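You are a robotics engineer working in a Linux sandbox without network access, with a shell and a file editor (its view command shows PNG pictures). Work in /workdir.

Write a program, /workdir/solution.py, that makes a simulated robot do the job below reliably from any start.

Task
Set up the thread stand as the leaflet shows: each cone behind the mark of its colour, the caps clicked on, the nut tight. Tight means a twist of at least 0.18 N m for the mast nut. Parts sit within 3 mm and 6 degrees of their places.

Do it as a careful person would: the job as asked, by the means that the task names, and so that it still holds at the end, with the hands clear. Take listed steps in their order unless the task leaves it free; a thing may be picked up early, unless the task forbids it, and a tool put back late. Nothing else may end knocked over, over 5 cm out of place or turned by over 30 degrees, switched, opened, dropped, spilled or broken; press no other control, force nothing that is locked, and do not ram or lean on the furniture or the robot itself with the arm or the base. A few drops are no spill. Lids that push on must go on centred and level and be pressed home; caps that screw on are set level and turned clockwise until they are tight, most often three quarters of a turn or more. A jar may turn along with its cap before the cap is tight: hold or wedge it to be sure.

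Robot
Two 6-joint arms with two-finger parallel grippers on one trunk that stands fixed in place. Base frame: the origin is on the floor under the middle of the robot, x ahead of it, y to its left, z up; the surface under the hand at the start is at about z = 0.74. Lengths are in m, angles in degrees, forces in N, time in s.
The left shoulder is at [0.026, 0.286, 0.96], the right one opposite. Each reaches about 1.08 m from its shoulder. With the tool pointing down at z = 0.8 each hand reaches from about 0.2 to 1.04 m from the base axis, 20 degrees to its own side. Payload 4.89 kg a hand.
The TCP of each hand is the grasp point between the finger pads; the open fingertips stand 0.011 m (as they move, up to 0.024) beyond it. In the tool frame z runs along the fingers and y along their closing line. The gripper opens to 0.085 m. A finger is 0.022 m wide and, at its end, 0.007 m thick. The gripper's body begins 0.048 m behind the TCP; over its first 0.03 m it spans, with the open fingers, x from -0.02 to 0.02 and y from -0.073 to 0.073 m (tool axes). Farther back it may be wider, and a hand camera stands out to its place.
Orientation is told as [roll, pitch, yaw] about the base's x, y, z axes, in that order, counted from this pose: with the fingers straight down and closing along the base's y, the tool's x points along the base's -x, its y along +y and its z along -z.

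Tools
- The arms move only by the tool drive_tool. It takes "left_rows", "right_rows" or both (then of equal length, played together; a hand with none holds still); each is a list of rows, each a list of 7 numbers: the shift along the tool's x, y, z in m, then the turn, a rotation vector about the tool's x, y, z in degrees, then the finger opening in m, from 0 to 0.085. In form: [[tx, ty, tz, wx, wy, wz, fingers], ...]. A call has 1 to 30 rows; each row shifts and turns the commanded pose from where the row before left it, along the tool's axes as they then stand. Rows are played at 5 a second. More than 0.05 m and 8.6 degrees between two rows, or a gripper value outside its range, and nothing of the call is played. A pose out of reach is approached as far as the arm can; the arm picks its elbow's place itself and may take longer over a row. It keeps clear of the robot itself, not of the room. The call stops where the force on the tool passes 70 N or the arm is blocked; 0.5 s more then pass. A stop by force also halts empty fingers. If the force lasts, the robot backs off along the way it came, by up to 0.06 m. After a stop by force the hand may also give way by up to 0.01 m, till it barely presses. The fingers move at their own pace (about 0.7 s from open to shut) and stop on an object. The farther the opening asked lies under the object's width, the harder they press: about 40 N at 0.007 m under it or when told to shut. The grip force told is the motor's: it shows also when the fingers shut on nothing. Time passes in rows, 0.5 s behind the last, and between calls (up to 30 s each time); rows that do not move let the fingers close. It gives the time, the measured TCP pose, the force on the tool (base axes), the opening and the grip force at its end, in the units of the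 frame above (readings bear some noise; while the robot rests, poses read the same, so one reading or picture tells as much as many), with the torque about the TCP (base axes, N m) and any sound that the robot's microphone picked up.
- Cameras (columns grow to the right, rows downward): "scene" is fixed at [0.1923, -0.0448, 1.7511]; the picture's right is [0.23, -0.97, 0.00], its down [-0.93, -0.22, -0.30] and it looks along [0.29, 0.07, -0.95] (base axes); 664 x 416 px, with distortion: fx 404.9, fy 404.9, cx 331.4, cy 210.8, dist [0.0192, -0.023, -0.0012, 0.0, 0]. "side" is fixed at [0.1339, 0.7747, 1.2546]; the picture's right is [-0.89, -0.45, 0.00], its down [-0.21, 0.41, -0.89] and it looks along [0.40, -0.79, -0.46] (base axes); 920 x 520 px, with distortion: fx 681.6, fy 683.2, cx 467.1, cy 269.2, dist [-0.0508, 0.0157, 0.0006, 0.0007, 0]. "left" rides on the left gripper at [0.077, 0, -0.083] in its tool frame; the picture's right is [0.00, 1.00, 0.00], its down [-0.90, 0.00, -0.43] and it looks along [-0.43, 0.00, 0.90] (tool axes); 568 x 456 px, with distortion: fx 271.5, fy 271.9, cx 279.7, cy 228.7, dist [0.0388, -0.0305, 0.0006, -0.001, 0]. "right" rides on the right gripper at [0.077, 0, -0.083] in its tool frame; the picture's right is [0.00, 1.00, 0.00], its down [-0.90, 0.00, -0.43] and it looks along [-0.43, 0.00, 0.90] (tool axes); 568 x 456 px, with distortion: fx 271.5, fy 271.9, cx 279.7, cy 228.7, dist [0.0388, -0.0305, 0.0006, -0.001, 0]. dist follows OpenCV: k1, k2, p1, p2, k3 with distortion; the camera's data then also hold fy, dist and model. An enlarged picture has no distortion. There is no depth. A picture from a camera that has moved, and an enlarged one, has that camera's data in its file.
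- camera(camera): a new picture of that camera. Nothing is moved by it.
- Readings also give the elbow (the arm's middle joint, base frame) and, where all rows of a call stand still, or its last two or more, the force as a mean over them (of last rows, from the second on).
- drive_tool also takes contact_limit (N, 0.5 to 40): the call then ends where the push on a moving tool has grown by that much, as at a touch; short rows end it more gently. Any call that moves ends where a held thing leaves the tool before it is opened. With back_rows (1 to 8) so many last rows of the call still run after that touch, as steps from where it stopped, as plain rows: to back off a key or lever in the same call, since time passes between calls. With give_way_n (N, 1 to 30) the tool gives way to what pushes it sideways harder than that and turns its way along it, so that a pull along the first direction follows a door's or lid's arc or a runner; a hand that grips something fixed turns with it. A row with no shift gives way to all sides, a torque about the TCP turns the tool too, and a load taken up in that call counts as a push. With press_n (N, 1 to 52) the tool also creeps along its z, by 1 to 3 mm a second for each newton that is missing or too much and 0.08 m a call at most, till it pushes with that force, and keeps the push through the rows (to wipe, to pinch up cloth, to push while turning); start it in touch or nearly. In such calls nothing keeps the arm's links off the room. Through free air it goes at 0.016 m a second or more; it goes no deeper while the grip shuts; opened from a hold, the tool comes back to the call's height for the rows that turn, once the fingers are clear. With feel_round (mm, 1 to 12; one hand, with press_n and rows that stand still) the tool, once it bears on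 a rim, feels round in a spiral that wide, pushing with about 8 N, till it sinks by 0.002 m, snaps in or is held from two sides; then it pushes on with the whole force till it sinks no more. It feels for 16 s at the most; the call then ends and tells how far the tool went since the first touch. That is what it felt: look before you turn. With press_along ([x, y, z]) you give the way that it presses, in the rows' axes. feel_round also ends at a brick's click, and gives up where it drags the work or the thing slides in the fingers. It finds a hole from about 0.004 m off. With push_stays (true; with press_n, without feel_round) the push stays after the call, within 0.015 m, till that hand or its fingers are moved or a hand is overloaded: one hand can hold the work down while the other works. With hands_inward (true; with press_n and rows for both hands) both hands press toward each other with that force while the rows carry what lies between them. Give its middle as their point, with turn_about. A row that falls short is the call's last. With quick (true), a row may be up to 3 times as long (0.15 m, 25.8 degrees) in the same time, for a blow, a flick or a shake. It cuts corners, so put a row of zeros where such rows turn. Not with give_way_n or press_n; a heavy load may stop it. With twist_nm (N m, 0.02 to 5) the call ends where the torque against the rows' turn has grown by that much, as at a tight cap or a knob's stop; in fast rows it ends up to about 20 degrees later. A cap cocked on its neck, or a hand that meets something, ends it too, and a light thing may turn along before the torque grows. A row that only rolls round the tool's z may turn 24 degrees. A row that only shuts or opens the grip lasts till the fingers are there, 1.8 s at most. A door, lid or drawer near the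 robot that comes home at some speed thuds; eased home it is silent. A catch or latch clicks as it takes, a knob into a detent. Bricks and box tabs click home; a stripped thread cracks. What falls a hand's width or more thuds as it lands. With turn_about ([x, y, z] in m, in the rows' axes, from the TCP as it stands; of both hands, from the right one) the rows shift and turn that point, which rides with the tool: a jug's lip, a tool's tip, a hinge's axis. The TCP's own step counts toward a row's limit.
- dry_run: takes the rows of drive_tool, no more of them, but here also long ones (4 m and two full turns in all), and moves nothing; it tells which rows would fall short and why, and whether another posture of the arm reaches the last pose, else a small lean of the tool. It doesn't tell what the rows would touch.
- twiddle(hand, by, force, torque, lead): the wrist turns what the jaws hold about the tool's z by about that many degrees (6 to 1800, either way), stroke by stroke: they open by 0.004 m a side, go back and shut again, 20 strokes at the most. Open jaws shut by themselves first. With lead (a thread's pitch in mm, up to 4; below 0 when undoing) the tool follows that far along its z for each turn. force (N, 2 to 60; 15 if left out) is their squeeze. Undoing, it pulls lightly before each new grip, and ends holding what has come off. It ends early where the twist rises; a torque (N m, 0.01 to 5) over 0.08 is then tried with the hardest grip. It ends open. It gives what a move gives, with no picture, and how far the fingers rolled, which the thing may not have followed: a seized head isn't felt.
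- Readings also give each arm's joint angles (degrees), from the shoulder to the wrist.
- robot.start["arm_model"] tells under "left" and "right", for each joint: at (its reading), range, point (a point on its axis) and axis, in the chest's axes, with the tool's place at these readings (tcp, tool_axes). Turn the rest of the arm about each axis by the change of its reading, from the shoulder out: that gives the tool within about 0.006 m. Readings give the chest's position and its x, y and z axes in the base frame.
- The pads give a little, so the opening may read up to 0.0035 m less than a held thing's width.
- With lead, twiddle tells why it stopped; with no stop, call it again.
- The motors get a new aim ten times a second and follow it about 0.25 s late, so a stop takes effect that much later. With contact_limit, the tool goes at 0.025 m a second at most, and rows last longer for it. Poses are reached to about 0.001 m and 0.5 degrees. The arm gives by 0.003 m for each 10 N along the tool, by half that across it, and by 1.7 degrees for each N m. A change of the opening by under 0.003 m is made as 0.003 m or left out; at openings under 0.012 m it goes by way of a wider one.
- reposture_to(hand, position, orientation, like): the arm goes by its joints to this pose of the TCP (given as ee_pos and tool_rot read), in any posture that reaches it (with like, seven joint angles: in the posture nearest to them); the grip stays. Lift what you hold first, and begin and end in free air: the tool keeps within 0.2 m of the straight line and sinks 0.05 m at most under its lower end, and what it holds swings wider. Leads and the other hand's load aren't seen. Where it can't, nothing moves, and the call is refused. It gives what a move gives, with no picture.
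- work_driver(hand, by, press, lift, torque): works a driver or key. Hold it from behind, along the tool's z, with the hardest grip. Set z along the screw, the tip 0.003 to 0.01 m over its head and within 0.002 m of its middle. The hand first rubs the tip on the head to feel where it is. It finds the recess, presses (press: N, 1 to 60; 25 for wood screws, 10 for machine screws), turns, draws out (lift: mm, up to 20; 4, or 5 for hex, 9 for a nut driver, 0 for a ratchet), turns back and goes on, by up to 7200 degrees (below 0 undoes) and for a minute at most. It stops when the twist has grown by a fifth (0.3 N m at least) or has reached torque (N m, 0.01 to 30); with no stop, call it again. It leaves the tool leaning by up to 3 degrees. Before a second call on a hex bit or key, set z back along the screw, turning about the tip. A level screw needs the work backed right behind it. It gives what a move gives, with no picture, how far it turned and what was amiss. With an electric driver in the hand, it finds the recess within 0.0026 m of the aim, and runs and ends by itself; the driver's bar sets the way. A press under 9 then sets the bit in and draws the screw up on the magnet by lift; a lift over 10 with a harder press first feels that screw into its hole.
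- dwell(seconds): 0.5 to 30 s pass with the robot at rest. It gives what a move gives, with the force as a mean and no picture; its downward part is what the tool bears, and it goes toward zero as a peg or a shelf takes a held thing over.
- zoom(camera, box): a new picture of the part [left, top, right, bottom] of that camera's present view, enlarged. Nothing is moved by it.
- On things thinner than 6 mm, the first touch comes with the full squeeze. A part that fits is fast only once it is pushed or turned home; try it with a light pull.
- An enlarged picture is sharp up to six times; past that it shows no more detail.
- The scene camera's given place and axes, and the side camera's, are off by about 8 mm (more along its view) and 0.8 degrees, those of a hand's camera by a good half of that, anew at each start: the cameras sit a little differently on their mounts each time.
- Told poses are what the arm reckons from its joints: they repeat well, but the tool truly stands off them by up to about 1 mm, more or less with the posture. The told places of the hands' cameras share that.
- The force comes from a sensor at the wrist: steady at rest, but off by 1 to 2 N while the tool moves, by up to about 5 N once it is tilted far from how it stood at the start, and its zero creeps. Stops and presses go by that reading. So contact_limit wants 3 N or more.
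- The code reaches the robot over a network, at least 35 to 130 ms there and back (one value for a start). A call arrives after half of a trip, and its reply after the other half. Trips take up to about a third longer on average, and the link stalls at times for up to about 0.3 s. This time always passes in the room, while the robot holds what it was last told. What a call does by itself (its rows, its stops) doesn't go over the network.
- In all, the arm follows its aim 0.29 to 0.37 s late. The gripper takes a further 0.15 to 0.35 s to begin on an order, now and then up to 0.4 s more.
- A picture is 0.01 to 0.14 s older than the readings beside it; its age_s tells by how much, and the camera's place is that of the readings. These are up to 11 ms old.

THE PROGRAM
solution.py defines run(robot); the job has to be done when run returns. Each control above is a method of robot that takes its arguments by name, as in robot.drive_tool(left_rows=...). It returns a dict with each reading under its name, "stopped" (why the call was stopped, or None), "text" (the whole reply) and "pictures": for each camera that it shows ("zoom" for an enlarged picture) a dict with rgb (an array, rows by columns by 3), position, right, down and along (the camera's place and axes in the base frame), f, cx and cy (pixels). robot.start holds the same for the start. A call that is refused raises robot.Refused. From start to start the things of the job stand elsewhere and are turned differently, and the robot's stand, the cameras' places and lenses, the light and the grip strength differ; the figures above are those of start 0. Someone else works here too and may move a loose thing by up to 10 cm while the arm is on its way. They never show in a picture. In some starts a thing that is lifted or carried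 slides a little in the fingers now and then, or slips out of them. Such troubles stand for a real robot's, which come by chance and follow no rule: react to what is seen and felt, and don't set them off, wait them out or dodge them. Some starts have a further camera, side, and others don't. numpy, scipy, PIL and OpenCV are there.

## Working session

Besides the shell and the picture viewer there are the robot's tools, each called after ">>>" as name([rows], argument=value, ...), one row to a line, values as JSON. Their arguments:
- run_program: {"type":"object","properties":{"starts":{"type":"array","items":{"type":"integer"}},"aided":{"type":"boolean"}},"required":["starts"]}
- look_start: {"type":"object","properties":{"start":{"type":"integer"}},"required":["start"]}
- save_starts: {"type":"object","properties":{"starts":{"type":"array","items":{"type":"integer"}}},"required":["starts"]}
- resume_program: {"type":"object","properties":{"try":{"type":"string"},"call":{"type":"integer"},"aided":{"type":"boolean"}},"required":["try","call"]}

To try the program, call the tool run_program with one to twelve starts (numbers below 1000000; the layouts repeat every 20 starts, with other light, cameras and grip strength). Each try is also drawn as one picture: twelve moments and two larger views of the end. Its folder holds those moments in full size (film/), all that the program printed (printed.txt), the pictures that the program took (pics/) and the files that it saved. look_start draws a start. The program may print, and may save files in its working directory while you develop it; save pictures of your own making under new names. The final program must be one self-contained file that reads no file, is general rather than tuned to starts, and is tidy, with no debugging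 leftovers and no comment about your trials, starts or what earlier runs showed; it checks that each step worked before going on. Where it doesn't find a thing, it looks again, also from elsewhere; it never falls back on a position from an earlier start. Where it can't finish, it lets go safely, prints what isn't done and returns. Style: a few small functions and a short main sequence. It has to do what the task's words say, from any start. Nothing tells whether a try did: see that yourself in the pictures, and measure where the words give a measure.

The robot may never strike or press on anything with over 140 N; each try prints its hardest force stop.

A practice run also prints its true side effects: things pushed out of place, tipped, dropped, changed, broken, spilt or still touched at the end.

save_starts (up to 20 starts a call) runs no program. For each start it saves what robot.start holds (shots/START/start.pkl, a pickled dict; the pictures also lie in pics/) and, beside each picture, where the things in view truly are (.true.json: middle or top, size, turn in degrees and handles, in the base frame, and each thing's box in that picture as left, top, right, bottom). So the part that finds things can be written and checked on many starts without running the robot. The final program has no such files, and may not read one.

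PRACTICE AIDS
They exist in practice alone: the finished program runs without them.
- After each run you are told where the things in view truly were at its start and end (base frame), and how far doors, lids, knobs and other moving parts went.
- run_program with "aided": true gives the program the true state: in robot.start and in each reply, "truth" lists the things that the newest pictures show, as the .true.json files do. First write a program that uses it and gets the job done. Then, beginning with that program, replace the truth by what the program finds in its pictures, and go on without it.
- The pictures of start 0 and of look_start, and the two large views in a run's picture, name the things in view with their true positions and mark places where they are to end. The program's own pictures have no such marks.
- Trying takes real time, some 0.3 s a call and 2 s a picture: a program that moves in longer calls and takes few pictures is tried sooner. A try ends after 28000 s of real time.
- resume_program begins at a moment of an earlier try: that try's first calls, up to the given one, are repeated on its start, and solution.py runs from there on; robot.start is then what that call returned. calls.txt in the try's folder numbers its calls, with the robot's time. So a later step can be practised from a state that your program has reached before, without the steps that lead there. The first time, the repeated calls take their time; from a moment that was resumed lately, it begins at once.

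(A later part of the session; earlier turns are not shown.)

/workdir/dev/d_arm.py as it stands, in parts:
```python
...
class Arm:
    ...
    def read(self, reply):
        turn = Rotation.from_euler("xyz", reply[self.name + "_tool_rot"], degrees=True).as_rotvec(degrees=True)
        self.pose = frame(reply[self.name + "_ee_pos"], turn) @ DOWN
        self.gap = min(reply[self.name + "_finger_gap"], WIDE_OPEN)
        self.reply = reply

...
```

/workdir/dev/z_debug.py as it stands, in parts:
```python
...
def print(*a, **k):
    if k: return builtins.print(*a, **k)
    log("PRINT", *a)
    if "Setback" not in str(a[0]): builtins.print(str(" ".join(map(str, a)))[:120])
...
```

```bash
cd /workdir; cat dev/z_debug.py; cat dev/sum.sh dev/lg.sh dev/nut.sh
```

```text
# ======================= DEV ONLY =======================
import pickle, time, traceback, os
from PIL import Image
np.set_printoptions(precision=2, suppress=True, linewidth=200)
_LOG = open("log.txt", "w"); _N = [0]; _CAL = [bool(RESUME)]; _T0 = time.time()
def log(*a):
    print(f"[{_N[0]}|{time.time()-_T0:.0f}s]", *a, file=_LOG, flush=True)
def pp(p): return f"({p[0,3]*1000:.1f},{p[1,3]*1000:.1f},{p[2,3]*1000:.1f}|{np.round(turn_of(p),1)})"
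class _Robot:
    def __init__(s, r): s._r = r; s.start = r.start; s.Refused = r.Refused; s.truth = r.start.get("truth")
    def __getattr__(s, name):
        f = getattr(s._r, name)
        def call(**kw):
            _N[0] += 1
            if time.time() - _T0 > 3300: log("TIME CAP"); raise KeyboardInterrupt
            r = f(**kw)
            if r.get("truth"): s.truth = r["truth"]
            if name == "dry_run":
                if "fall short" in r["text"]: log("dry", r["text"][:150])
            elif name not in ("camera", "zoom"):
                h = kw.get("hand") or ("left" if "left_rows" in kw else "right")
                rows = kw.get(h + "_rows", [])
                opt = {k: v for k, v in kw.items() if not k.endswith("rows")}
                extra = [l for l in r["text"].split("\n") if not l.startswith(("left_", "right_", "chest", "time", "left joints", "right joints"))]
                log("  ", name[:5], h[0], len(rows), opt or "", "t", r.get("time"), r.get(h + "_ee_pos"), r.get(h + "_tool_rot"), "F", r.get(h + "_force"),
                    "gap", r.get(h + "_finger_gap"), r.get(h + "_grip_force"), "Tq", r.get(h + "_ft_torque"), "STOP" if r["stopped"] else "", " / ".join(e for e in extra if e.strip() and not e.startswith("Played"))[:400])
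            return r
        return call
_fit = fit; _QUIET = [False]; _BEST = {}
def fit(view, kind, guess, spread, *a, **k):
    views = [view]; pose, share = _fit(view, kind, guess, spread, *a, **k)
    others = k.get("others", a[0] if a else ())
    if kind is OPEN_PADS or (kind is STAND and not _CAL[0]): return pose, share
    if _QUIET[0]:
        log("   hyp %.2f tilt %.0f head %.0f" % (share, tilt(pose), heading(pose, 2)))
        if share <= _BEST.get(_N[0], 0): return pose, share
        _BEST[_N[0]] = share
    log("fit", kind.name, "share", round(float(share), 2), pp(pose), "d", pp(inv(guess) @ pose))
    v = views[-1]; im = v.rgb.copy()
    try:
        for u in v.project(carry(pose, visible_edges(v, kind, pose, others)[:, :3])):
            cv2.circle(im, tuple(int(x * 16) for x in u), 14, (255, 0, 255), -1, cv2.LINE_AA, 4)
        tag = f"f{_N[0]:03d}{kind.name.split()[-1][:3]}"
        Image.fromarray(im).save(tag + ".jpg", quality=85)
        if KEEP:
            for v in views:
                for key in ("clear", "tones", "colours"): v.__dict__.pop(key, None)
            pickle.dump(([dict(v.__dict__, blockers=[([n for n, k in _ALL.items() if k.solids is b[0]] + [None])[0:1] + [b[1]] for b in v.blockers], gap=getattr(v, "gap", 0)) for v in views], kind.name, guess, spread, pose, share, [([n for n, k in _ALL.items() if k.solids is o[0]][0], o[1]) for o in others]), open(tag + ".pkl", "wb"))
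    except Exception as e: log("drawfail", e)
    return pose, share
_move = Arm.move
def _m(self, *goals, **k):
    r = _move(self, *goals, **k)
    d, w = (self.pose[:3, 3] - goals[-1][:3, 3]) * 1000, turn_of(self.pose @ inv(goals[-1]))
    if np.abs(d).max() > 0.6 or np.abs(w).max() > 0.3: log("      off goal", np.round(d, 1), np.round(w, 1))
    return r
Arm.move = _m
_view = Arm.view
def _v(self, *a):
    v = _view(self, *a); v.gap = self.gap; return v
Arm.view = _v
def _trace(name):
    f = globals()[name]
    def g(*a, **k):
        log(">", name, *[getattr(x, "name", None) or getattr(getattr(x, "kind", None), "name", "") for x in a])
        try: return f(*a, **k)
        except Setback as e:
            if not getattr(e, "seen", 0): log("SETBACK", e)
            e.seen = 1; raise
    globals()[name] = g
_ALL = {k.name: k for k in [*LOOSE_KINDS, FOOT, ROD, STAND]}
def _dump(arms, bench):
    return dict(arms=[{k: (v.name if k == "kind" and v else v) for k, v in a.__dict__.items() if k not in ("robot", "reply", "lens")} | dict(lens=dict(a.lens.__dict__, blockers=[])) for a in arms],
                bench=dict(bench.__dict__, stray=None, fitter=None, misses=0, visits=[], grips=[], loose=[(p.kind.name, *p[1:]) for p in bench.loose], fitted=[(k.name, s) for k, s in bench.fitted]), n=_N[0])
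def _restore(robot, S):
    arms = []
    for d in S["arms"]:
        a = Arm.__new__(Arm); a.__dict__.update(d); a.robot = robot; a.lens = View.__new__(View); a.lens.__dict__.update(d['lens']); a.kind = _ALL.get(a.kind); arms.append(a)
    b = Bench(); b.__dict__.update(S["bench"]); b.loose = [Part(_ALL[p[0]], *p[1:]) for p in b.loose]; b.fitted = [(_ALL[k], s) for k, s in b.fitted]
    _N[0] = S["n"]
    return arms, b
_assemble = assemble
def assemble(arms, bench, step, attempt):
    k = step.number; _CAL[0] = True
    if k >= STOP_AT: raise KeyboardInterrupt
    pickle.dump(_dump(arms, bench), open(f"state{k:02d}{'_%d' % attempt if attempt else ''}.pkl", "wb"))
    log("==== STEP", k, step.kind.name, "try", attempt, "loose:", " ".join(f"{p.kind.name[:3]}{p.pose[0,3]*100:.0f},{p.pose[1,3]*100:.0f}{'' if upright(p.pose) else 'L'}" for p in bench.loose))
    return _assemble(arms, bench, step, attempt)
for _n in TRACE: _trace(_n)
_choose = choose_grip
def choose_grip(*a):
    t = time.time(); g = _choose(*a); log("grip", np.round(g[:3], 3), "crowd %.0f" % a[1].crowding([g.room], a[2])[0], "%.1fs" % (time.time() - t)); return g
_measure = measure
def measure(arm, bench, part, kind, guesses, doubt):
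    _QUIET[0] = len(guesses) > 2
    try: ps = _measure(arm, bench, part, kind, guesses, doubt); p = ps[0]
    finally: _QUIET[0] = False
    log("measured", kind.name, len(guesses), "hub", np.round(hub(kind, p)[:3, 3] * 1000, 1), "tilt %.1f head %.1f" % (tilt(p), heading(p, 2)), _truth(arm.robot, hub(kind, p)))
    return ps
def _truth(robot, pose):
    if not robot.truth: return ""
    t = min((t for t in robot.truth if "centre" in t), key=lambda t: np.linalg.norm(np.array(t["centre"]) - pose[:3, 3]))
    return "TRUE " + str({k: v for k, v in t.items() if k not in ("box", "handles", "top")})
def _drop(arm, bench, rng):
    kind, here = arm.kind, arm.pose[:3, 3]
    xy = here[:2] + unit(bench.stand[:2, 3] - here[:2]) * rng.uniform(0, 0.03) + rng.normal(0, 0.015, 2)
    if kind in (FOOT, ROD): xy = here[:2] + unit(here[:2] - bench.stand[:2, 3]) * 0.09
    lean = rng.choice([-35, 15, 50]) * (0.2 if kind is BAR else 1)
    travel(arm, bench, tool_pose([*xy, bench.table + hang(kind) + rng.uniform(0.06, 0.14)], yaw_of(arm.pose), lean))
    log("DROP", kind.name, pp(arm.pose)); o = arm.opening
    arm.fingers(WIDE_OPEN); arm.kind = arm.held = None
    raise Setback(f"the {kind.name} was let fall")
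import builtins
def print(*a, **k):
    if k: return builtins.print(*a, **k)
    log("PRINT", *a)
    if "Setback" not in str(a[0]): builtins.print(str(" ".join(map(str, a)))[:120])
_run = run
def run(robot):
    global get_bearings, steps, Arm, Bench
    robot = _Robot(robot)
    try:
        if RESUME:
            arms, bench = _restore(robot, pickle.load(open(RESUME, "rb")))
            for step in steps(bench.colours)[len(bench.fitted):]: persist(arms, bench, assemble, step)
            withdraw(arms, bench, 0); print("The thread stand is set up.")
        else: _run(robot)
    except KeyboardInterrupt: pass
    except Exception: log(traceback.format_exc()); print(traceback.format_exc()[-120:])
    log("END")
#!/bin/bash
# sum.sh runprefix : setbacks by step
for d in /workdir/runs/$1*/; do echo "== $(basename $d) $(grep -E '\] END' $d/log.txt | cut -d' ' -f1)"; awk '/==== STEP/{s=$4" "$5} /SETBACK|Traceback|Error/{m=$0; sub(/.*SETBACK /,"",m); k=s": "m; if(k==last){n++} else {if(last)print "  "c" "last (n>1?" x"n:""); last=k; n=1; c=$1}} END{if(last)print "  "c" "last (n>1?" x"n:"")}' $d/log.txt | cut -c1-150 | head -${N:-12}; done
#!/bin/bash
# lg.sh rundir [from-regex [n]]
f=$(ls -d /workdir/runs/$1*/ | head -1)log.txt
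if [ -n "$2" ]; then grep -m1 -A${3:-60} -E "$2" $f; else cat $f; fi | grep -v '^ ' | sed 's/  */ /g; s/, /,/g' | cut -c1-${W:-230}
#!/bin/bash
# nut.sh runprefix : strokes and last twists
for d in /workdir/runs/$1*/; do echo -n "$(basename $d): strokes $(grep -c twist_nm $d/log.txt) "; awk '/> screw_down/{f=1} /> seated/{f=0} f' $d/log.txt | grep -E "drive [lr] 1 +t" | grep -E "gap 0.02[5-7]" | tail -7 | sed -E 's/.*Tq \[[^,]*,[^,]*, *([-0-9.]+)\].*/\1/' | tr '\n' ' '; echo -n " | "; grep "fit nut" $d/log.txt | tail -1 | sed -E 's/.*share/share/'; done
```

```bash
cd /workdir; python3 - <<'EOF'
import glob,re,os
for d in sorted(glob.glob('runs/051_*')+glob.glob('runs/046_start19[25]')):
    if 'cap missed' not in open(d+'/printed.txt').read(): continue
    ps=sorted(os.path.basename(p)[:-4] for p in glob.glob(d+'/pics/*.png'))
    calls=[l.split() for l in open(d+'/calls.txt')]
    # pattern: wide, zoom, zoom (consecutive) twice in a row
    trip=[i for i,p in enumerate(ps[:-2]) if 'zoom' not in p and 'zoom' in ps[i+1] and 'zoom' in ps[i+2] and int(ps[i+2][:3])-int(p[:3])==2]
    rep=[(ps[a],ps[b], trip.index(a)) for a,b in zip(trip,trip[1:]) if b-a==3]
    print(d,rep)
EOF
diff dev_bak5/f_job.py dev_bak7/f_job.py | head -150; ls -la --time-style=full-iso -d dev_bak*; ls -d --time-style=full-iso -l runs/040* runs/046* | head -3
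```

```text
runs/046_start192 [('512_right', '521_right', 15)]
runs/046_start195 [('336_right', '345_right', 10)]
runs/051_start200 [('405_right', '415_right', 14)]
runs/051_start201 [('372_right', '382_right', 12)]
runs/051_start203 [('377_right', '387_right', 11)]
runs/051_start205 [('358_right', '367_right', 13)]
runs/051_start206 [('461_right', '470_right', 14)]
runs/051_start207 [('436_right', '445_right', 12)]
runs/051_start210 [('404_right', '413_right', 15), ('503_right', '512_right', 20)]
23,26d22
< def upright(pose):
<     return tilt(pose) < 8
< 
< 
83c79,80
<     for yaw, lean in itertools.product(grip_yaws(kind, pose, yaw_of(arm.pose)), LEANS[:3] if upright(pose) else LEANS):
---
>     leans = LEANS[:3] if bench.in_order(pose) else LEANS
>     for yaw, lean in itertools.product(grip_yaws(kind, pose, yaw_of(arm.pose)), leans):
100,101c97,100
<     crowding = bench.crowding([grip.room for grip in grips], part) if grips else []
<     for crowd, grip in sorted(zip(crowding, grips), key=lambda option: option[0] + option[1].cost):
---
>     rooms = [grip.room for grip in grips]
>     crowding, touching = (bench.crowding(rooms, part, room=room) if grips else [] for room in (ELBOW_ROOM, 1.5 * MM))
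>     options = sorted(zip(crowding, np.sqrt(touching), grips), key=lambda one: one[0] + TIGHT * one[1] + one[2].cost)
>     for crowd, touch, grip in options:
105c104
<             if crowd < 3 * TIGHT:
---
>             if crowd < 3 * TIGHT or touch < 4:
150c149,150
<             return fit(view, kind, pose, (doubt, doubt, 0.7, lean, lean, doubt if kind.period else 0.01), others)
---
>             spreads = [(slack, slack, 0.7, lean, lean, slack if kind.period else 0.01) for slack in (doubt, doubt / 3)]
>             return max((fit(view, kind, pose, spread, others) for spread in spreads), key=lambda found: found[1])
173c173
<     arm.opening, bench.stray = WIDE_OPEN, bench.stray if upright(known.pose) else kind
---
>     arm.opening, bench.stray = WIDE_OPEN, bench.stray if bench.in_order(known.pose) else kind
242c242
<     """Measures how the part sits in the fingers; it may have slid."""
---
>     """Measures how the part sits in the fingers, as it may have slid, and tells whether it was seen well."""
250a251
>     return best > 0.45
286c287
<     sight_held(arm)
---
>     seen = sight_held(arm)
290c291
<     if arm.pose[2, 3] > tool[2, 3] + 0.006:
---
>     if seen and arm.pose[2, 3] > tool[2, 3] + 0.006:
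493a495
>         emptied = (part.kind is RACK) * (bool(bench.grips) - len(bench.visits) / 2)
495c497
<                 + 0.3 * (tries + (part.kind is RACK)) + 0.2 * upright(part.pose) - part.score)
---
>                 + 0.3 * (tries + emptied) + 0.2 * bench.in_order(part.pose) - part.score)
drwxr-xr-x 2 agent agent 4096 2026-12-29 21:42:36.497631088 +0000 dev_bak1
drwxr-xr-x 2 agent agent 4096 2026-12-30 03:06:00.360232428 +0000 dev_bak2
drwxr-xr-x 2 agent agent 4096 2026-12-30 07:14:04.586516499 +0000 dev_bak3
drwxr-xr-x 2 agent agent 4096 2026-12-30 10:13:09.895058078 +0000 dev_bak4
drwxr-xr-x 2 agent agent 4096 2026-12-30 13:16:49.374828666 +0000 dev_bak5
drwxr-xr-x 2 agent agent 4096 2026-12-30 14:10:23.291521522 +0000 dev_bak6
drwxr-xr-x 2 agent agent 4096 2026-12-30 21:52:46.511180207 +0000 dev_bak7
drwxr-xr-x 2 agent agent 4096 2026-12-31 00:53:00.922430438 +0000 dev_bak8
drwxr-xr-x 4 agent agent 4096 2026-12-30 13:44:46.320434734 +0000 runs/040_start102
drwxr-xr-x 4 agent agent 4096 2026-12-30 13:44:38.184434437 +0000 runs/040_start117
drwxr-xr-x 4 agent agent 4096 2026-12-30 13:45:59.768437418 +0000 runs/040_start126
```

```bash
cd /workdir; for d in runs/03[0-9]* runs/04[0-4]*; do if [ -f $d/log.txt ]; then echo "$(basename $d | cut -c1-3) $(grep -c 'SETBACK the cap missed' $d/log.txt) $(grep -c 'STEP 1[2-5] cap try 0' $d/log.txt)"; fi; done | awk '{n[$1]++; m[$1]+=$2; s[$1]+=$3} END{for(k in n) print k, n[k], "miss",m[k], "caps",s[k]}' | sort; python3 - <<'EOF'
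from PIL import Image
import glob
L=[('051_start200',405,415),('051_start201',372,382),('051_start205',358,367),('051_start207',436,445)]
W=Image.new('RGB',(4*330,4*265))
for r,(d,a,b) in enumerate(L):
    for c,n in enumerate((a+1,a+2,b+1,b+2)):
        im=Image.open(glob.glob(f'runs/{d}/pics/{n}_zoom.png')[0]); 
        W.paste(im.resize((330,265)),(c*330,r*265))
W.save('tmp/m.png')
EOF
```

```text
030 6 miss 0 caps 6
031 12 miss 7 caps 48
032 10 miss 4 caps 40
033 1 miss 0 caps 0
034 1 miss 0 caps 0
035 12 miss 5 caps 44
040 10 miss 6 caps 40
041 1 miss 0 caps 0
042 2 miss 1 caps 8
043 2 miss 0 caps 8
044 2 miss 3 caps 8
```

View /workdir/tmp/m.png

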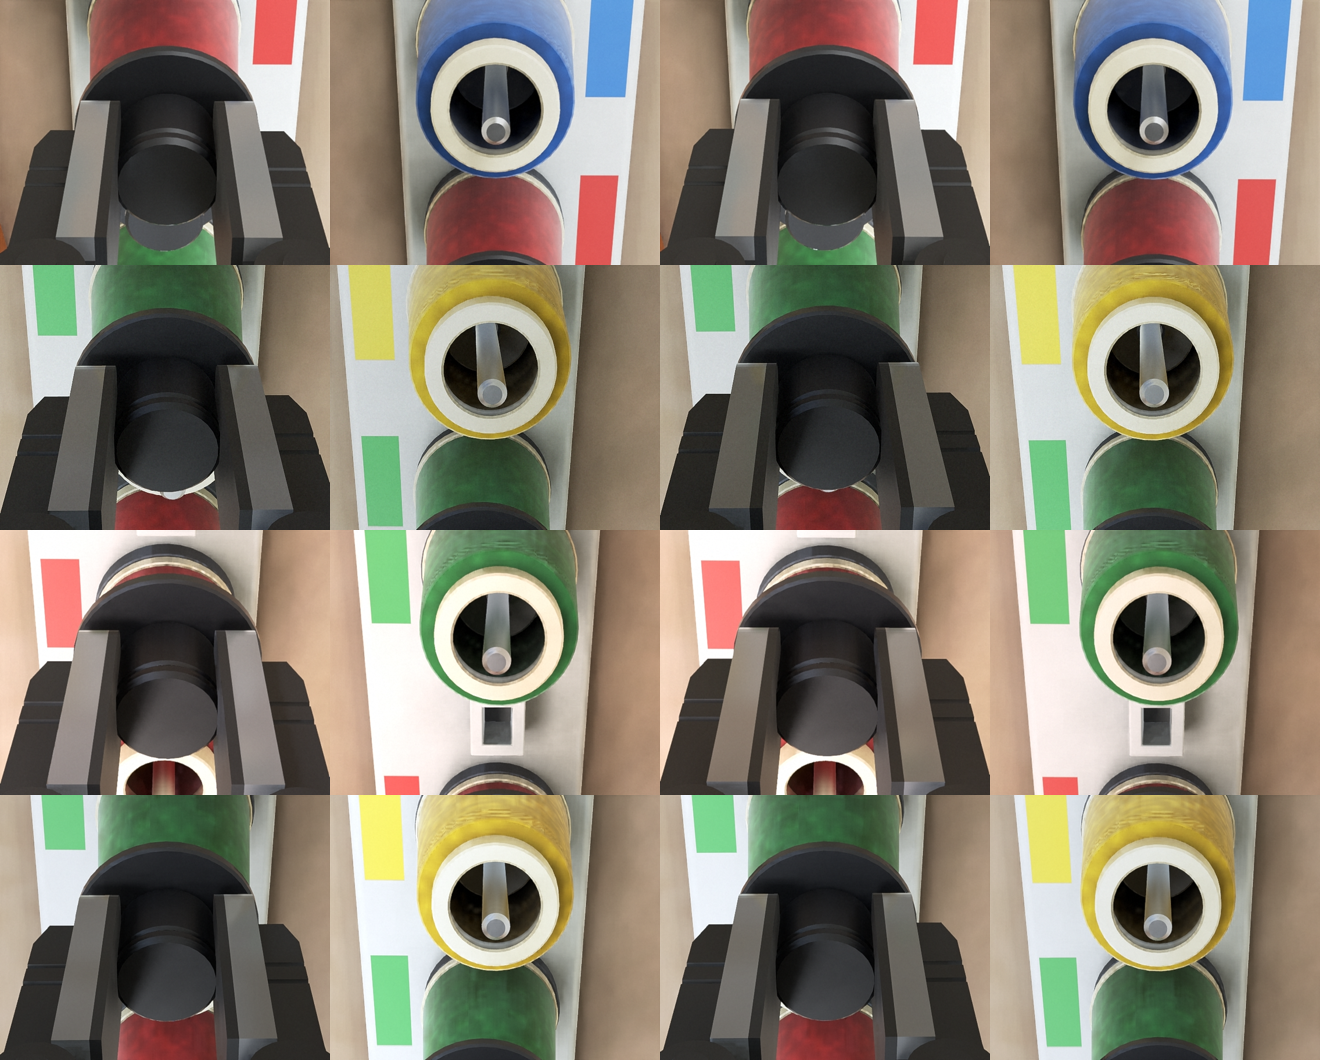

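```bash
cd /workdir; cp solution.py final_candidate.py; python3 - <<'EOF'
from PIL import Image, ImageDraw
import glob,json,os,numpy as np
ds=sorted(glob.glob('runs/051_*'))
W=Image.new('RGB',(4*360,3*420))
for i,d in enumerate(ds):
    f=sorted(glob.glob(d+'/film/*.png'))[-1]
    im=Image.open(f).convert('RGB'); a=np.array(im).astype(int)
    m=(a[...,0]>190)&(a[...,0]-a[...,2]>110)&(a[...,1]>95)&(a[...,1]<175)&(a[...,0]-a[...,1]>55)
    import cv2
    n,l,s,c=cv2.connectedComponentsWithStats(np.uint8(m))
    k=1+np.argmax(s[1:,4]); x,y=c[k]
    W.paste(im.crop((int(x-90),int(y-45),int(x+90),int(y+65))).resize((360,220),Image.LANCZOS),(i%4*360,i//4*420))
    z=sorted(glob.glob(d+'/pics/*_zoom.png'))[-1]
    W.paste(Image.open(z).resize((249,200)),(i%4*360+55,i//4*420+220))
    ImageDraw.Draw(W).text((i%4*360+4,i//4*420+4),d[-3:],fill=(255,255,0))
W.save('tmp/m.png'); print(im.size)
EOF
```

```text
(640, 400)
```

View /workdir/tmp/m.png

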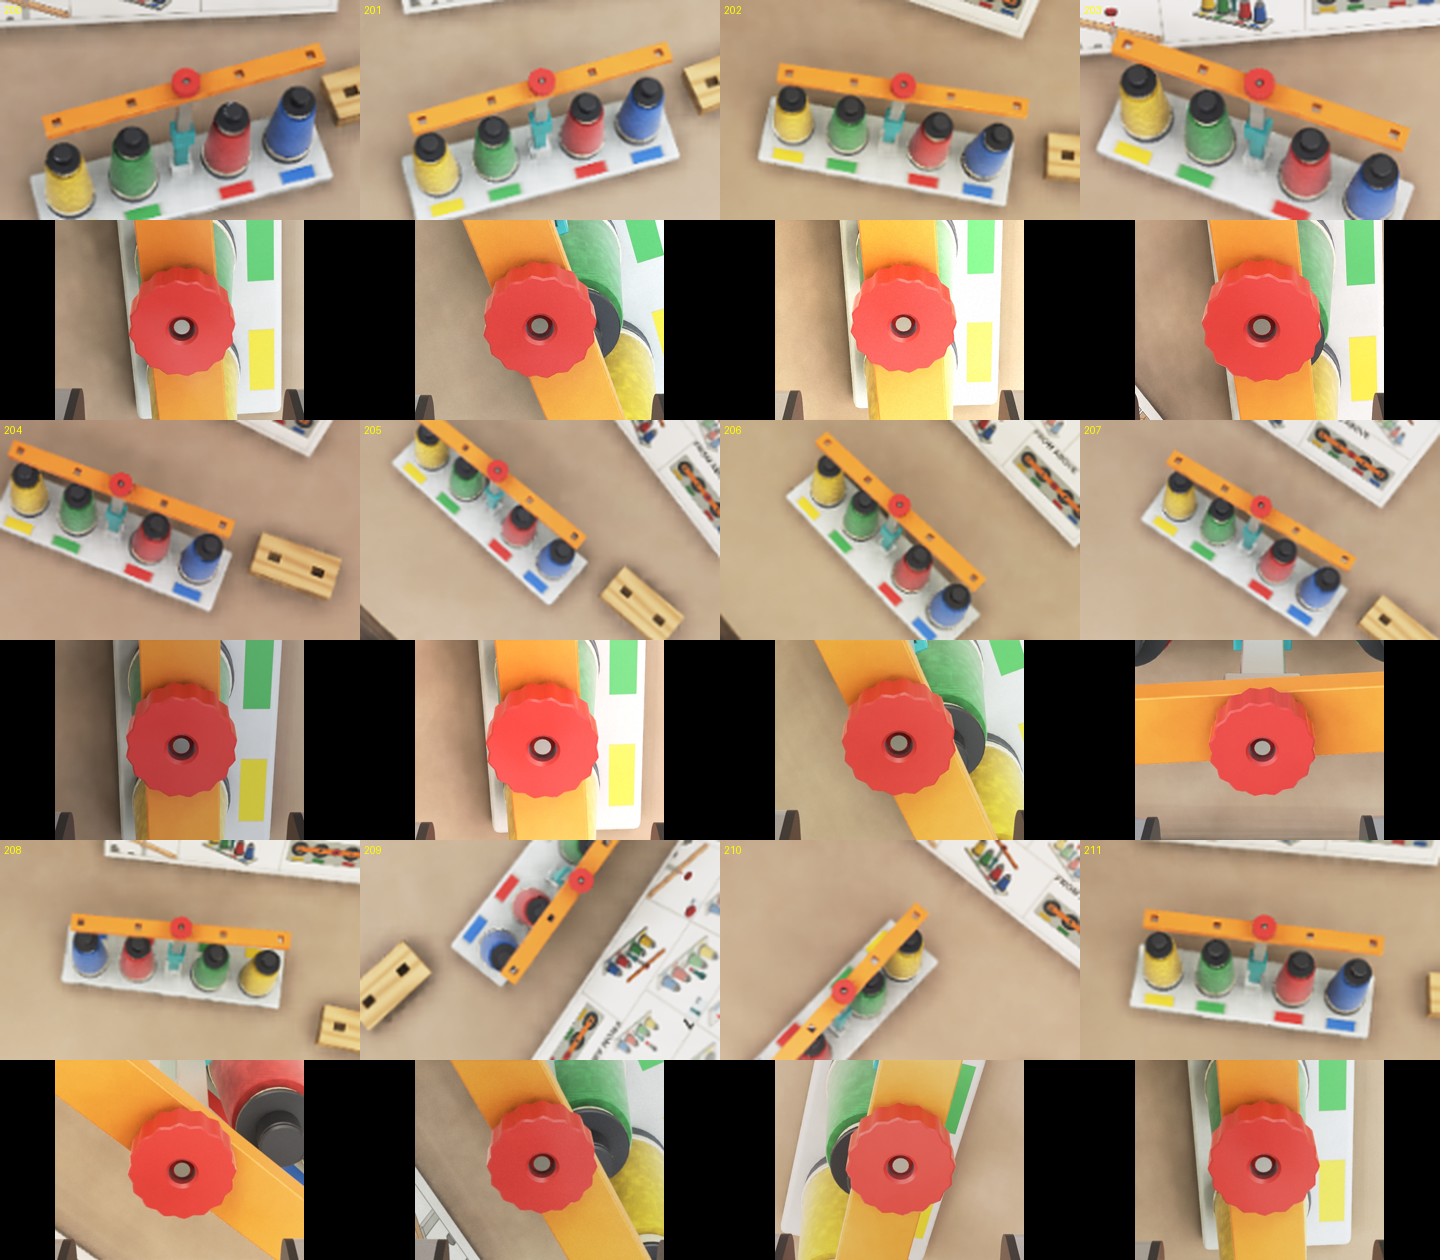

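```bash
cd /workdir; grep -c "no cushion where" runs/046*/printed.txt | awk -F: '{s+=$2} END{print "046:",s}'; for r in 031 032 035 040; do grep -c "SETBACK no cushion where" runs/$r*/log.txt | awk -F: -v r=$r '{s+=$2} END{print r,s,NR}'; done; python3 - <<'EOF'
import glob,os
from PIL import Image, ImageDraw
W=Image.new('RGB',(5*284,2*228)); i=0
for d in sorted(glob.glob('runs/051_*')):
    if 'no cushion' not in open(d+'/printed.txt').read(): continue
    ps=sorted(glob.glob(d+'/pics/*.png')); nm=[os.path.basename(p) for p in ps]
    # a zoom followed by the ten wide pictures of a search
    for k in range(20,len(ps)-10):
        if 'zoom' in nm[k] and all('zoom' not in n for n in nm[k+1:k+11]):
            print(d,nm[k-2:k+2]); 
            W.paste(Image.open(ps[k-1]).resize((284,228)),(i*284,0)); W.paste(Image.open(ps[k]).resize((284,228)),(i*284,228)); i+=1; break
W.save('tmp/m.png')
EOF
```

```text
046: 11
031 0 12
032 1 10
035 1 12
040 1 10
runs/051_start201 ['062_left.png', '063_zoom.png', '066_zoom.png', '074_left.png']
runs/051_start203 ['064_left.png', '065_zoom.png', '068_zoom.png', '076_left.png']
runs/051_start206 ['131_right.png', '132_zoom.png', '151_zoom.png', '157_left.png']
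runs/051_start207 ['064_right.png', '065_zoom.png', '068_zoom.png', '076_left.png']
runs/051_start209 ['109_right.png', '110_zoom.png', '114_zoom.png', '121_left.png']
```

View /workdir/tmp/m.png

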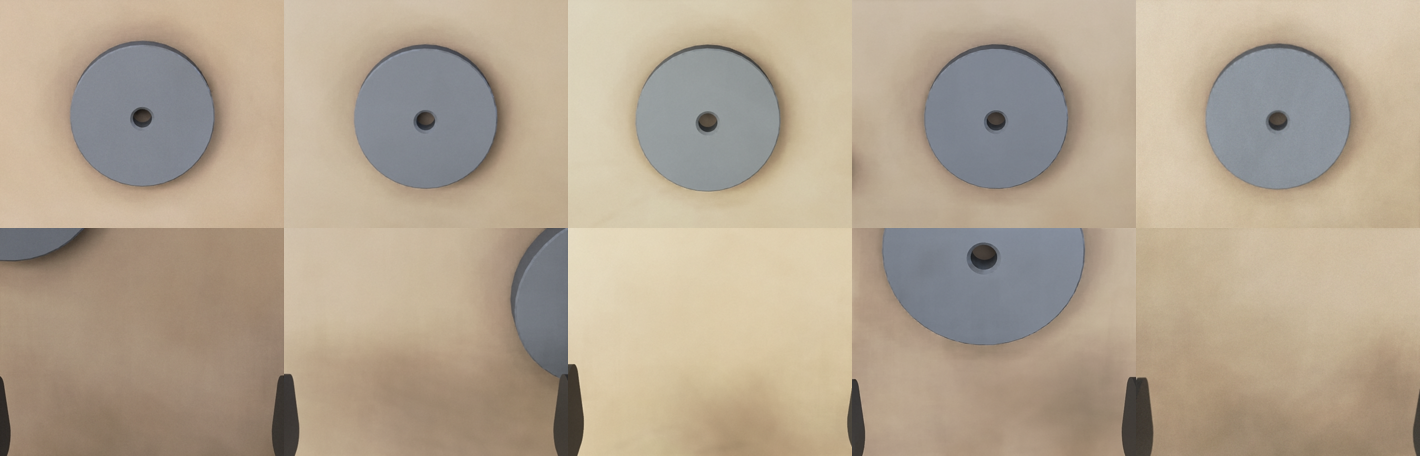

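>>> run_program(starts=[212,213,214,215,216,217,218,219])

```text
start 212: the program ran to its end; ended at 1927 s after 1289 calls; force stops 0; side effects: none; picture: runs/052_start212/film.png
truly, at the start (base frame, m): thread stand base middle [0.699, -0.034, 0.801], turned 77.0 degrees; cone cushion middle [0.561, -0.152, 0.744], turned 50.0 degrees; cone holder middle [0.675, 0.387, 0.758], turned 3.0 degrees; thread cone middle [0.741, 0.19, 0.782], turned 5.0 degrees; cone cushion middle [0.452, 0.193, 0.744], turned 46.0 degrees; cone holder middle [0.43, 0.367, 0.758], turned -112.0 degrees; thread cone middle [0.578, 0.195, 0.782], turned -68.0 degrees; cone cushion middle [0.387, -0.165, 0.744], turned -41.0 degrees; cone holder middle [0.848, 0.221, 0.758], turned -31.0 degrees; thread cone middle [0.719, 0.274, 0.782], turned -106.0 degrees; cone cushion middle [0.559, -0.44, 0.744], turned -45.0 degrees; cone holder middle [0.421, 0.098, 0.758], turned 1.0 degrees; thread cone middle [0.602, 0.3, 0.782], turned -90.0 degrees; mast foot middle [0.66, -0.26, 0.795], turned -90.0 degrees; mast rod middle [0.66, -0.32, 0.802], turned -90.0 degrees; thread guide bar middle [0.488, -0.038, 0.745], turned -88.0 degrees
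truly, at the end (base frame, m): thread stand base middle [0.699, -0.034, 0.801], turned 77.0 degrees; cone cushion middle [0.679, -0.082, 0.758], turned 119.0 degrees; cone holder middle [0.704, 0.019, 0.781], turned -101.0 degrees; thread cone middle [0.662, -0.15, 0.805], turned 81.0 degrees; cone cushion middle [0.703, 0.019, 0.758], turned -59.0 degrees; cone holder middle [0.72, 0.087, 0.781], turned 144.0 degrees; thread cone middle [0.679, -0.083, 0.805], turned 8.0 degrees; cone cushion middle [0.72, 0.087, 0.758], turned -150.0 degrees; cone holder middle [0.679, -0.083, 0.781], turned 48.0 degrees; thread cone middle [0.704, 0.02, 0.805], turned 151.0 degrees; cone cushion middle [0.663, -0.15, 0.758], turned -147.0 degrees; cone holder middle [0.663, -0.15, 0.781], turned 78.0 degrees; thread cone middle [0.72, 0.088, 0.805], turned 166.0 degrees; mast foot middle [0.691, -0.032, 0.805], turned -104.0 degrees; mast rod middle [0.691, -0.031, 0.892], turned -105.0 degrees; thread guide bar middle [0.691, -0.031, 0.933], turned 78.0 degrees
Setback: the cushion left the fingers
Setback: no cushion where it seemed to be
Setback: the cap left the fingers
Setback: no cap where it seemed to be
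Setback: no cap where it seemed to be
Setback: the right hand can't get at the cap
Setback: the left hand can't get at the cap
Setback: no cap where it seemed to be
Setback: the left hand can't get at the cap
Setback: the cap missed the pin
Setback: the left hand can't get at the cap
Setback: a cap is in the way
Setback: a cap is in the way
Setback: no cap where it seemed to be
Setback: a cap is in the way
Setback: no cap where it seemed to be
Setback: the right hand can't get at the cap
Setback: the right hand can't get at the cap
Setback: the cap missed the pin
The thread stand is set up.

start 213: the program ran to its end; ended at 896 s after 562 calls; force stops 0; side effects: none; picture: runs/052_start213/film.png
truly, at the start (base frame, m): thread stand base middle [0.671, 0.012, 0.801], turned -88.0 degrees; cone cushion middle [0.571, 0.121, 0.744], turned 162.0 degrees; cone holder middle [0.565, 0.226, 0.758], turned -170.0 degrees; thread cone middle [0.767, 0.227, 0.782], turned -88.0 degrees; cone cushion middle [0.483, 0.224, 0.744], turned -39.0 degrees; cone holder middle [0.685, 0.404, 0.758], turned -153.0 degrees; thread cone middle [0.634, 0.221, 0.782], turned 164.0 degrees; cone cushion middle [0.765, -0.017, 0.744], turned -86.0 degrees; cone holder middle [0.781, 0.138, 0.758], turned 131.0 degrees; thread cone middle [0.768, 0.32, 0.782], turned -85.0 degrees; cone cushion middle [0.492, -0.203, 0.744], turned -3.0 degrees; cone holder middle [0.512, 0.358, 0.758], turned -179.0 degrees; thread cone middle [0.651, 0.333, 0.782], turned -100.0 degrees; mast foot middle [0.711, -0.195, 0.795], turned -94.0 degrees; mast rod middle [0.707, -0.255, 0.802], turned -94.0 degrees; thread guide bar middle [0.476, -0.007, 0.745], turned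 106.0 degrees
truly, at the end (base frame, m): thread stand base middle [0.671, 0.012, 0.801], turned -88.0 degrees; cone cushion middle [0.676, 0.133, 0.758], turned 79.0 degrees; cone holder middle [0.676, 0.134, 0.781], turned 105.0 degrees; thread cone middle [0.676, 0.135, 0.805], turned -175.0 degrees; cone cushion middle [0.678, 0.064, 0.758], turned -130.0 degrees; cone holder middle [0.68, -0.04, 0.781], turned -90.0 degrees; thread cone middle [0.678, 0.065, 0.805], turned 90.0 degrees; cone cushion middle [0.683, -0.11, 0.758], turned 14.0 degrees; cone holder middle [0.683, -0.11, 0.781], turned -114.0 degrees; thread cone middle [0.681, -0.04, 0.805], turned 8.0 degrees; cone cushion middle [0.681, -0.04, 0.758], turned 78.0 degrees; cone holder middle [0.678, 0.064, 0.781], turned 93.0 degrees; thread cone middle [0.682, -0.111, 0.805], turned -9.0 degrees; mast foot middle [0.679, 0.012, 0.805], turned 90.0 degrees; mast rod middle [0.679, 0.011, 0.892], turned 89.0 degrees; thread guide bar middle [0.679, 0.011, 0.933], turned 93.0 degrees
Setback: no red cone where it seemed to be
The thread stand is set up.

start 214: the program ran to its end; ended at 854 s after 550 calls; force stops 0; side effects: none; picture: runs/052_start214/film.png
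truly, at the start (base frame, m): thread stand base middle [0.574, 0.01, 0.801], turned -87.0 degrees; cone cushion middle [0.429, 0.226, 0.744], turned -128.0 degrees; cone holder middle [0.435, 0.368, 0.758], turned -14.0 degrees; thread cone middle [0.735, 0.243, 0.782], turned -170.0 degrees; cone cushion middle [0.468, 0.087, 0.744], turned 112.0 degrees; cone holder middle [0.421, 0.304, 0.758], turned -99.0 degrees; thread cone middle [0.687, 0.156, 0.782], turned 152.0 degrees; cone cushion middle [0.687, -0.081, 0.744], turned 8.0 degrees; cone holder middle [0.457, -0.096, 0.758], turned 104.0 degrees; thread cone middle [0.54, 0.231, 0.782], turned -77.0 degrees; cone cushion middle [0.786, -0.353, 0.744], turned -127.0 degrees; cone holder middle [0.845, 0.385, 0.758], turned -12.0 degrees; thread cone middle [0.634, 0.264, 0.782], turned -95.0 degrees; mast foot middle [0.61, -0.212, 0.795], turned -83.0 degrees; mast rod middle [0.617, -0.272, 0.802], turned -83.0 degrees; thread guide bar middle [0.405, 0.02, 0.745], turned -90.0 degrees
truly, at the end (base frame, m): thread stand base middle [0.574, 0.01, 0.801], turned -87.0 degrees; cone cushion middle [0.577, 0.132, 0.758], turned 169.0 degrees; cone holder middle [0.585, -0.042, 0.781], turned 73.0 degrees; thread cone middle [0.578, 0.133, 0.805], turned 104.0 degrees; cone cushion middle [0.58, 0.062, 0.758], turned 19.0 degrees; cone holder middle [0.588, -0.112, 0.781], turned -9.0 degrees; thread cone middle [0.581, 0.062, 0.805], turned 64.0 degrees; cone cushion middle [0.588, -0.111, 0.758], turned 140.0 degrees; cone holder middle [0.577, 0.132, 0.781], turned 23.0 degrees; thread cone middle [0.585, -0.043, 0.805], turned 16.0 degrees; cone cushion middle [0.585, -0.042, 0.758], turned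 -44.0 degrees; cone holder middle [0.58, 0.062, 0.781], turned -105.0 degrees; thread cone middle [0.589, -0.113, 0.805], turned -3.0 degrees; mast foot middle [0.583, 0.01, 0.805], turned -89.0 degrees; mast rod middle [0.582, 0.01, 0.892], turned -90.0 degrees; thread guide bar middle [0.582, 0.01, 0.933], turned 94.0 degrees
Setback: the cap missed the pin
The thread stand is set up.

start 215: the program ran to its end; ended at 886 s after 528 calls; force stops 0; side effects: none; picture: runs/052_start215/film.png
truly, at the start (base frame, m): thread stand base middle [0.577, -0.082, 0.801], turned -77.0 degrees; cone cushion middle [0.439, 0.205, 0.744], turned -156.0 degrees; cone holder middle [0.628, 0.321, 0.758], turned -149.0 degrees; thread cone middle [0.726, 0.152, 0.782], turned -88.0 degrees; cone cushion middle [0.747, 0.039, 0.744], turned 27.0 degrees; cone holder middle [0.5, 0.329, 0.758], turned -114.0 degrees; thread cone middle [0.636, 0.153, 0.782], turned -81.0 degrees; cone cushion middle [0.544, 0.165, 0.744], turned -41.0 degrees; cone holder middle [0.876, 0.231, 0.758], turned -97.0 degrees; thread cone middle [0.769, 0.233, 0.782], turned -114.0 degrees; cone cushion middle [0.718, -0.104, 0.744], turned 161.0 degrees; cone holder middle [0.428, 0.129, 0.758], turned 32.0 degrees; thread cone middle [0.646, 0.23, 0.782], turned -85.0 degrees; mast foot middle [0.66, -0.31, 0.795], turned -90.0 degrees; mast rod middle [0.66, -0.37, 0.802], turned -90.0 degrees; thread guide bar middle [0.452, -0.312, 0.745], turned 87.0 degrees
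truly, at the end (base frame, m): thread stand base middle [0.577, -0.082, 0.801], turned -77.0 degrees; cone cushion middle [0.596, -0.131, 0.758], turned -85.0 degrees; cone holder middle [0.574, -0.029, 0.781], turned 170.0 degrees; thread cone middle [0.559, 0.039, 0.805], turned -165.0 degrees; cone cushion middle [0.612, -0.2, 0.758], turned 128.0 degrees; cone holder middle [0.558, 0.039, 0.781], turned 171.0 degrees; thread cone middle [0.574, -0.029, 0.805], turned 176.0 degrees; cone cushion middle [0.558, 0.038, 0.758], turned -125.0 degrees; cone holder middle [0.597, -0.131, 0.781], turned 5.0 degrees; thread cone middle [0.597, -0.131, 0.805], turned -12.0 degrees; cone cushion middle [0.574, -0.03, 0.758], turned 91.0 degrees; cone holder middle [0.612, -0.2, 0.781], turned 131.0 degrees; thread cone middle [0.612, -0.199, 0.805], turned 18.0 degrees; mast foot middle [0.585, -0.08, 0.805], turned -78.0 degrees; mast rod middle [0.585, -0.08, 0.892], turned 101.0 degrees; thread guide bar middle [0.585, -0.08, 0.933], turned -76.0 degrees
The thread stand is set up.

start 216: the program ran to its end; ended at 904 s after 568 calls; force stops 0; side effects: none; picture: runs/052_start216/film.png
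truly, at the start (base frame, m): thread stand base middle [0.527, -0.082, 0.801], turned -90.0 degrees; cone cushion middle [0.41, -0.027, 0.744], turned 99.0 degrees; cone holder middle [0.655, 0.034, 0.758], turned 63.0 degrees; thread cone middle [0.638, 0.127, 0.782], turned -5.0 degrees; cone cushion middle [0.322, -0.15, 0.744], turned 145.0 degrees; cone holder middle [0.537, 0.34, 0.758], turned -138.0 degrees; thread cone middle [0.561, 0.15, 0.782], turned -85.0 degrees; cone cushion middle [0.624, -0.084, 0.744], turned -18.0 degrees; cone holder middle [0.469, 0.319, 0.758], turned -73.0 degrees; thread cone middle [0.627, 0.223, 0.782], turned -93.0 degrees; cone cushion middle [0.37, -0.466, 0.744], turned -15.0 degrees; cone holder middle [0.789, 0.176, 0.758], turned 3.0 degrees; thread cone middle [0.514, 0.23, 0.782], turned -97.0 degrees; mast foot middle [0.559, -0.355, 0.795], turned -81.0 degrees; mast rod middle [0.568, -0.415, 0.802], turned -81.0 degrees; thread guide bar middle [0.376, 0.161, 0.745], turned -108.0 degrees
truly, at the end (base frame, m): thread stand base middle [0.527, -0.082, 0.801], turned -90.0 degrees; cone cushion middle [0.535, -0.134, 0.758], turned -162.0 degrees; cone holder middle [0.534, -0.03, 0.781], turned 5.0 degrees; thread cone middle [0.534, 0.04, 0.805], turned -96.0 degrees; cone cushion middle [0.535, -0.03, 0.758], turned 53.0 degrees; cone holder middle [0.535, -0.134, 0.781], turned -47.0 degrees; thread cone middle [0.534, -0.029, 0.805], turned -175.0 degrees; cone cushion middle [0.534, 0.04, 0.758], turned -101.0 degrees; cone holder middle [0.536, -0.204, 0.781], turned 20.0 degrees; thread cone middle [0.535, -0.135, 0.805], turned -4.0 degrees; cone cushion middle [0.536, -0.204, 0.758], turned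 76.0 degrees; cone holder middle [0.534, 0.04, 0.781], turned -61.0 degrees; thread cone middle [0.535, -0.204, 0.805], turned -7.0 degrees; mast foot middle [0.535, -0.082, 0.805], turned -91.0 degrees; mast rod middle [0.534, -0.082, 0.892], turned -91.0 degrees; thread guide bar middle [0.534, -0.082, 0.933], turned 92.0 degrees
Setback: no red cone where it seemed to be
Setback: the cap missed the pin
The thread stand is set up.

start 217: the program ran to its end; ended at 916 s after 591 calls; force stops 0; side effects: none; picture: runs/052_start217/film.png
truly, at the start (base frame, m): thread stand base middle [0.522, -0.13, 0.801], turned -90.0 degrees; cone cushion middle [0.596, 0.24, 0.744], turned 81.0 degrees; cone holder middle [0.666, -0.077, 0.758], turned 163.0 degrees; thread cone middle [0.635, 0.112, 0.782], turned -89.0 degrees; cone cushion middle [0.423, -0.001, 0.744], turned -168.0 degrees; cone holder middle [0.608, 0.029, 0.758], turned 5.0 degrees; thread cone middle [0.53, 0.091, 0.782], turned -84.0 degrees; cone cushion middle [0.385, -0.187, 0.744], turned 66.0 degrees; cone holder middle [0.417, -0.1, 0.758], turned -34.0 degrees; thread cone middle [0.716, 0.15, 0.782], turned -79.0 degrees; cone cushion middle [0.343, -0.305, 0.744], turned -41.0 degrees; cone holder middle [0.426, 0.163, 0.758], turned 73.0 degrees; thread cone middle [0.517, 0.174, 0.782], turned -86.0 degrees; mast foot middle [0.548, -0.357, 0.795], turned -92.0 degrees; mast rod middle [0.546, -0.417, 0.802], turned -92.0 degrees; thread guide bar middle [0.335, 0.01, 0.745], turned -81.0 degrees
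truly, at the end (base frame, m): thread stand base middle [0.522, -0.13, 0.801], turned -90.0 degrees; cone cushion middle [0.53, -0.008, 0.758], turned -17.0 degrees; cone holder middle [0.53, -0.252, 0.781], turned -110.0 degrees; thread cone middle [0.529, -0.008, 0.805], turned 129.0 degrees; cone cushion middle [0.53, -0.182, 0.758], turned -69.0 degrees; cone holder middle [0.53, -0.008, 0.781], turned -22.0 degrees; thread cone middle [0.53, -0.078, 0.805], turned -171.0 degrees; cone cushion middle [0.53, -0.078, 0.758], turned -20.0 degrees; cone holder middle [0.53, -0.182, 0.781], turned 61.0 degrees; thread cone middle [0.53, -0.182, 0.805], turned 12.0 degrees; cone cushion middle [0.53, -0.252, 0.758], turned 42.0 degrees; cone holder middle [0.53, -0.078, 0.781], turned -22.0 degrees; thread cone middle [0.53, -0.252, 0.805], turned 5.0 degrees; mast foot middle [0.53, -0.13, 0.805], turned 89.0 degrees; mast rod middle [0.53, -0.13, 0.892], turned 88.0 degrees; thread guide bar middle [0.53, -0.13, 0.933], turned -89.0 degrees
Setback: the yellow cone left the fingers
The thread stand is set up.

start 218: the program ran to its end; ended at 843 s after 535 calls; force stops 0; side effects: none; picture: runs/052_start218/film.png
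truly, at the start (base frame, m): thread stand base middle [0.631, 0.063, 0.801], turned -91.0 degrees; cone cushion middle [0.533, 0.507, 0.744], turned 156.0 degrees; cone holder middle [0.516, 0.384, 0.758], turned 4.0 degrees; thread cone middle [0.761, 0.276, 0.782], turned -113.0 degrees; cone cushion middle [0.759, -0.013, 0.744], turned 42.0 degrees; cone holder middle [0.521, 0.273, 0.758], turned -110.0 degrees; thread cone middle [0.658, 0.272, 0.782], turned -84.0 degrees; cone cushion middle [0.756, 0.151, 0.744], turned -134.0 degrees; cone holder middle [0.539, -0.053, 0.758], turned 4.0 degrees; thread cone middle [0.798, 0.407, 0.782], turned 135.0 degrees; cone cushion middle [0.458, -0.149, 0.744], turned 173.0 degrees; cone holder middle [0.461, 0.443, 0.758], turned -179.0 degrees; thread cone middle [0.673, 0.371, 0.782], turned -96.0 degrees; mast foot middle [0.657, -0.169, 0.795], turned -93.0 degrees; mast rod middle [0.655, -0.229, 0.802], turned -93.0 degrees; thread guide bar middle [0.484, 0.039, 0.745], turned -88.0 degrees
truly, at the end (base frame, m): thread stand base middle [0.631, 0.063, 0.801], turned -91.0 degrees; cone cushion middle [0.641, 0.185, 0.758], turned 70.0 degrees; cone holder middle [0.638, 0.01, 0.781], turned 94.0 degrees; thread cone middle [0.64, 0.185, 0.805], turned 155.0 degrees; cone cushion middle [0.637, -0.06, 0.758], turned 137.0 degrees; cone holder middle [0.64, 0.114, 0.781], turned 155.0 degrees; thread cone middle [0.641, 0.114, 0.805], turned 154.0 degrees; cone cushion middle [0.64, 0.114, 0.758], turned 132.0 degrees; cone holder middle [0.641, 0.185, 0.781], turned -86.0 degrees; thread cone middle [0.638, 0.01, 0.805], turned -136.0 degrees; cone cushion middle [0.638, 0.01, 0.758], turned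 -107.0 degrees; cone holder middle [0.637, -0.059, 0.781], turned -91.0 degrees; thread cone middle [0.638, -0.059, 0.805], turned -8.0 degrees; mast foot middle [0.639, 0.063, 0.805], turned 89.0 degrees; mast rod middle [0.639, 0.063, 0.892], turned 88.0 degrees; thread guide bar middle [0.639, 0.063, 0.933], turned -89.0 degrees
Setback: the cap missed the pin
The thread stand is set up.

start 219: the program ran to its end; ended at 864 s after 553 calls; force stops 0; side effects: none; picture: runs/052_start219/film.png
truly, at the start (base frame, m): thread stand base middle [0.475, -0.039, 0.801], turned -95.0 degrees; cone cushion middle [0.313, 0.277, 0.744], turned 14.0 degrees; cone holder middle [0.28, 0.155, 0.758], turned -131.0 degrees; thread cone middle [0.603, 0.201, 0.782], turned 134.0 degrees; cone cushion middle [0.367, 0.102, 0.744], turned -90.0 degrees; cone holder middle [0.62, 0.39, 0.758], turned -68.0 degrees; thread cone middle [0.446, 0.182, 0.782], turned -76.0 degrees; cone cushion middle [0.591, -0.064, 0.744], turned -83.0 degrees; cone holder middle [0.352, 0.352, 0.758], turned 60.0 degrees; thread cone middle [0.586, 0.291, 0.782], turned -90.0 degrees; cone cushion middle [0.451, -0.453, 0.744], turned -173.0 degrees; cone holder middle [0.616, 0.047, 0.758], turned 2.0 degrees; thread cone middle [0.485, 0.297, 0.782], turned -89.0 degrees; mast foot middle [0.495, -0.279, 0.795], turned -82.0 degrees; mast rod middle [0.503, -0.339, 0.802], turned -82.0 degrees; thread guide bar middle [0.267, -0.089, 0.745], turned -87.0 degrees
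truly, at the end (base frame, m): thread stand base middle [0.475, -0.039, 0.801], turned -95.0 degrees; cone cushion middle [0.473, -0.161, 0.758], turned 102.0 degrees; cone holder middle [0.473, -0.161, 0.781], turned -45.0 degrees; thread cone middle [0.493, 0.082, 0.805], turned 39.0 degrees; cone cushion middle [0.494, 0.082, 0.758], turned 175.0 degrees; thread cone middle [0.488, 0.013, 0.805], turned -170.0 degrees; cone cushion middle [0.478, -0.092, 0.758], turned 10.0 degrees; cone holder middle [0.479, -0.092, 0.781], turned 148.0 degrees; thread cone middle [0.479, -0.093, 0.805], turned -5.0 degrees; cone cushion middle [0.488, 0.012, 0.758], turned 95.0 degrees; cone holder middle [0.488, 0.013, 0.781], turned -93.0 degrees; thread cone middle [0.473, -0.161, 0.805], turned -4.0 degrees; mast foot middle [0.483, -0.039, 0.805], turned -94.0 degrees; mast rod middle [0.483, -0.039, 0.892], turned -93.0 degrees; thread guide bar middle [0.483, -0.039, 0.933], turned -94.0 degrees; spool cap middle [0.479, -0.091, 0.858], turned 170.0 degrees
The thread stand is set up.
```

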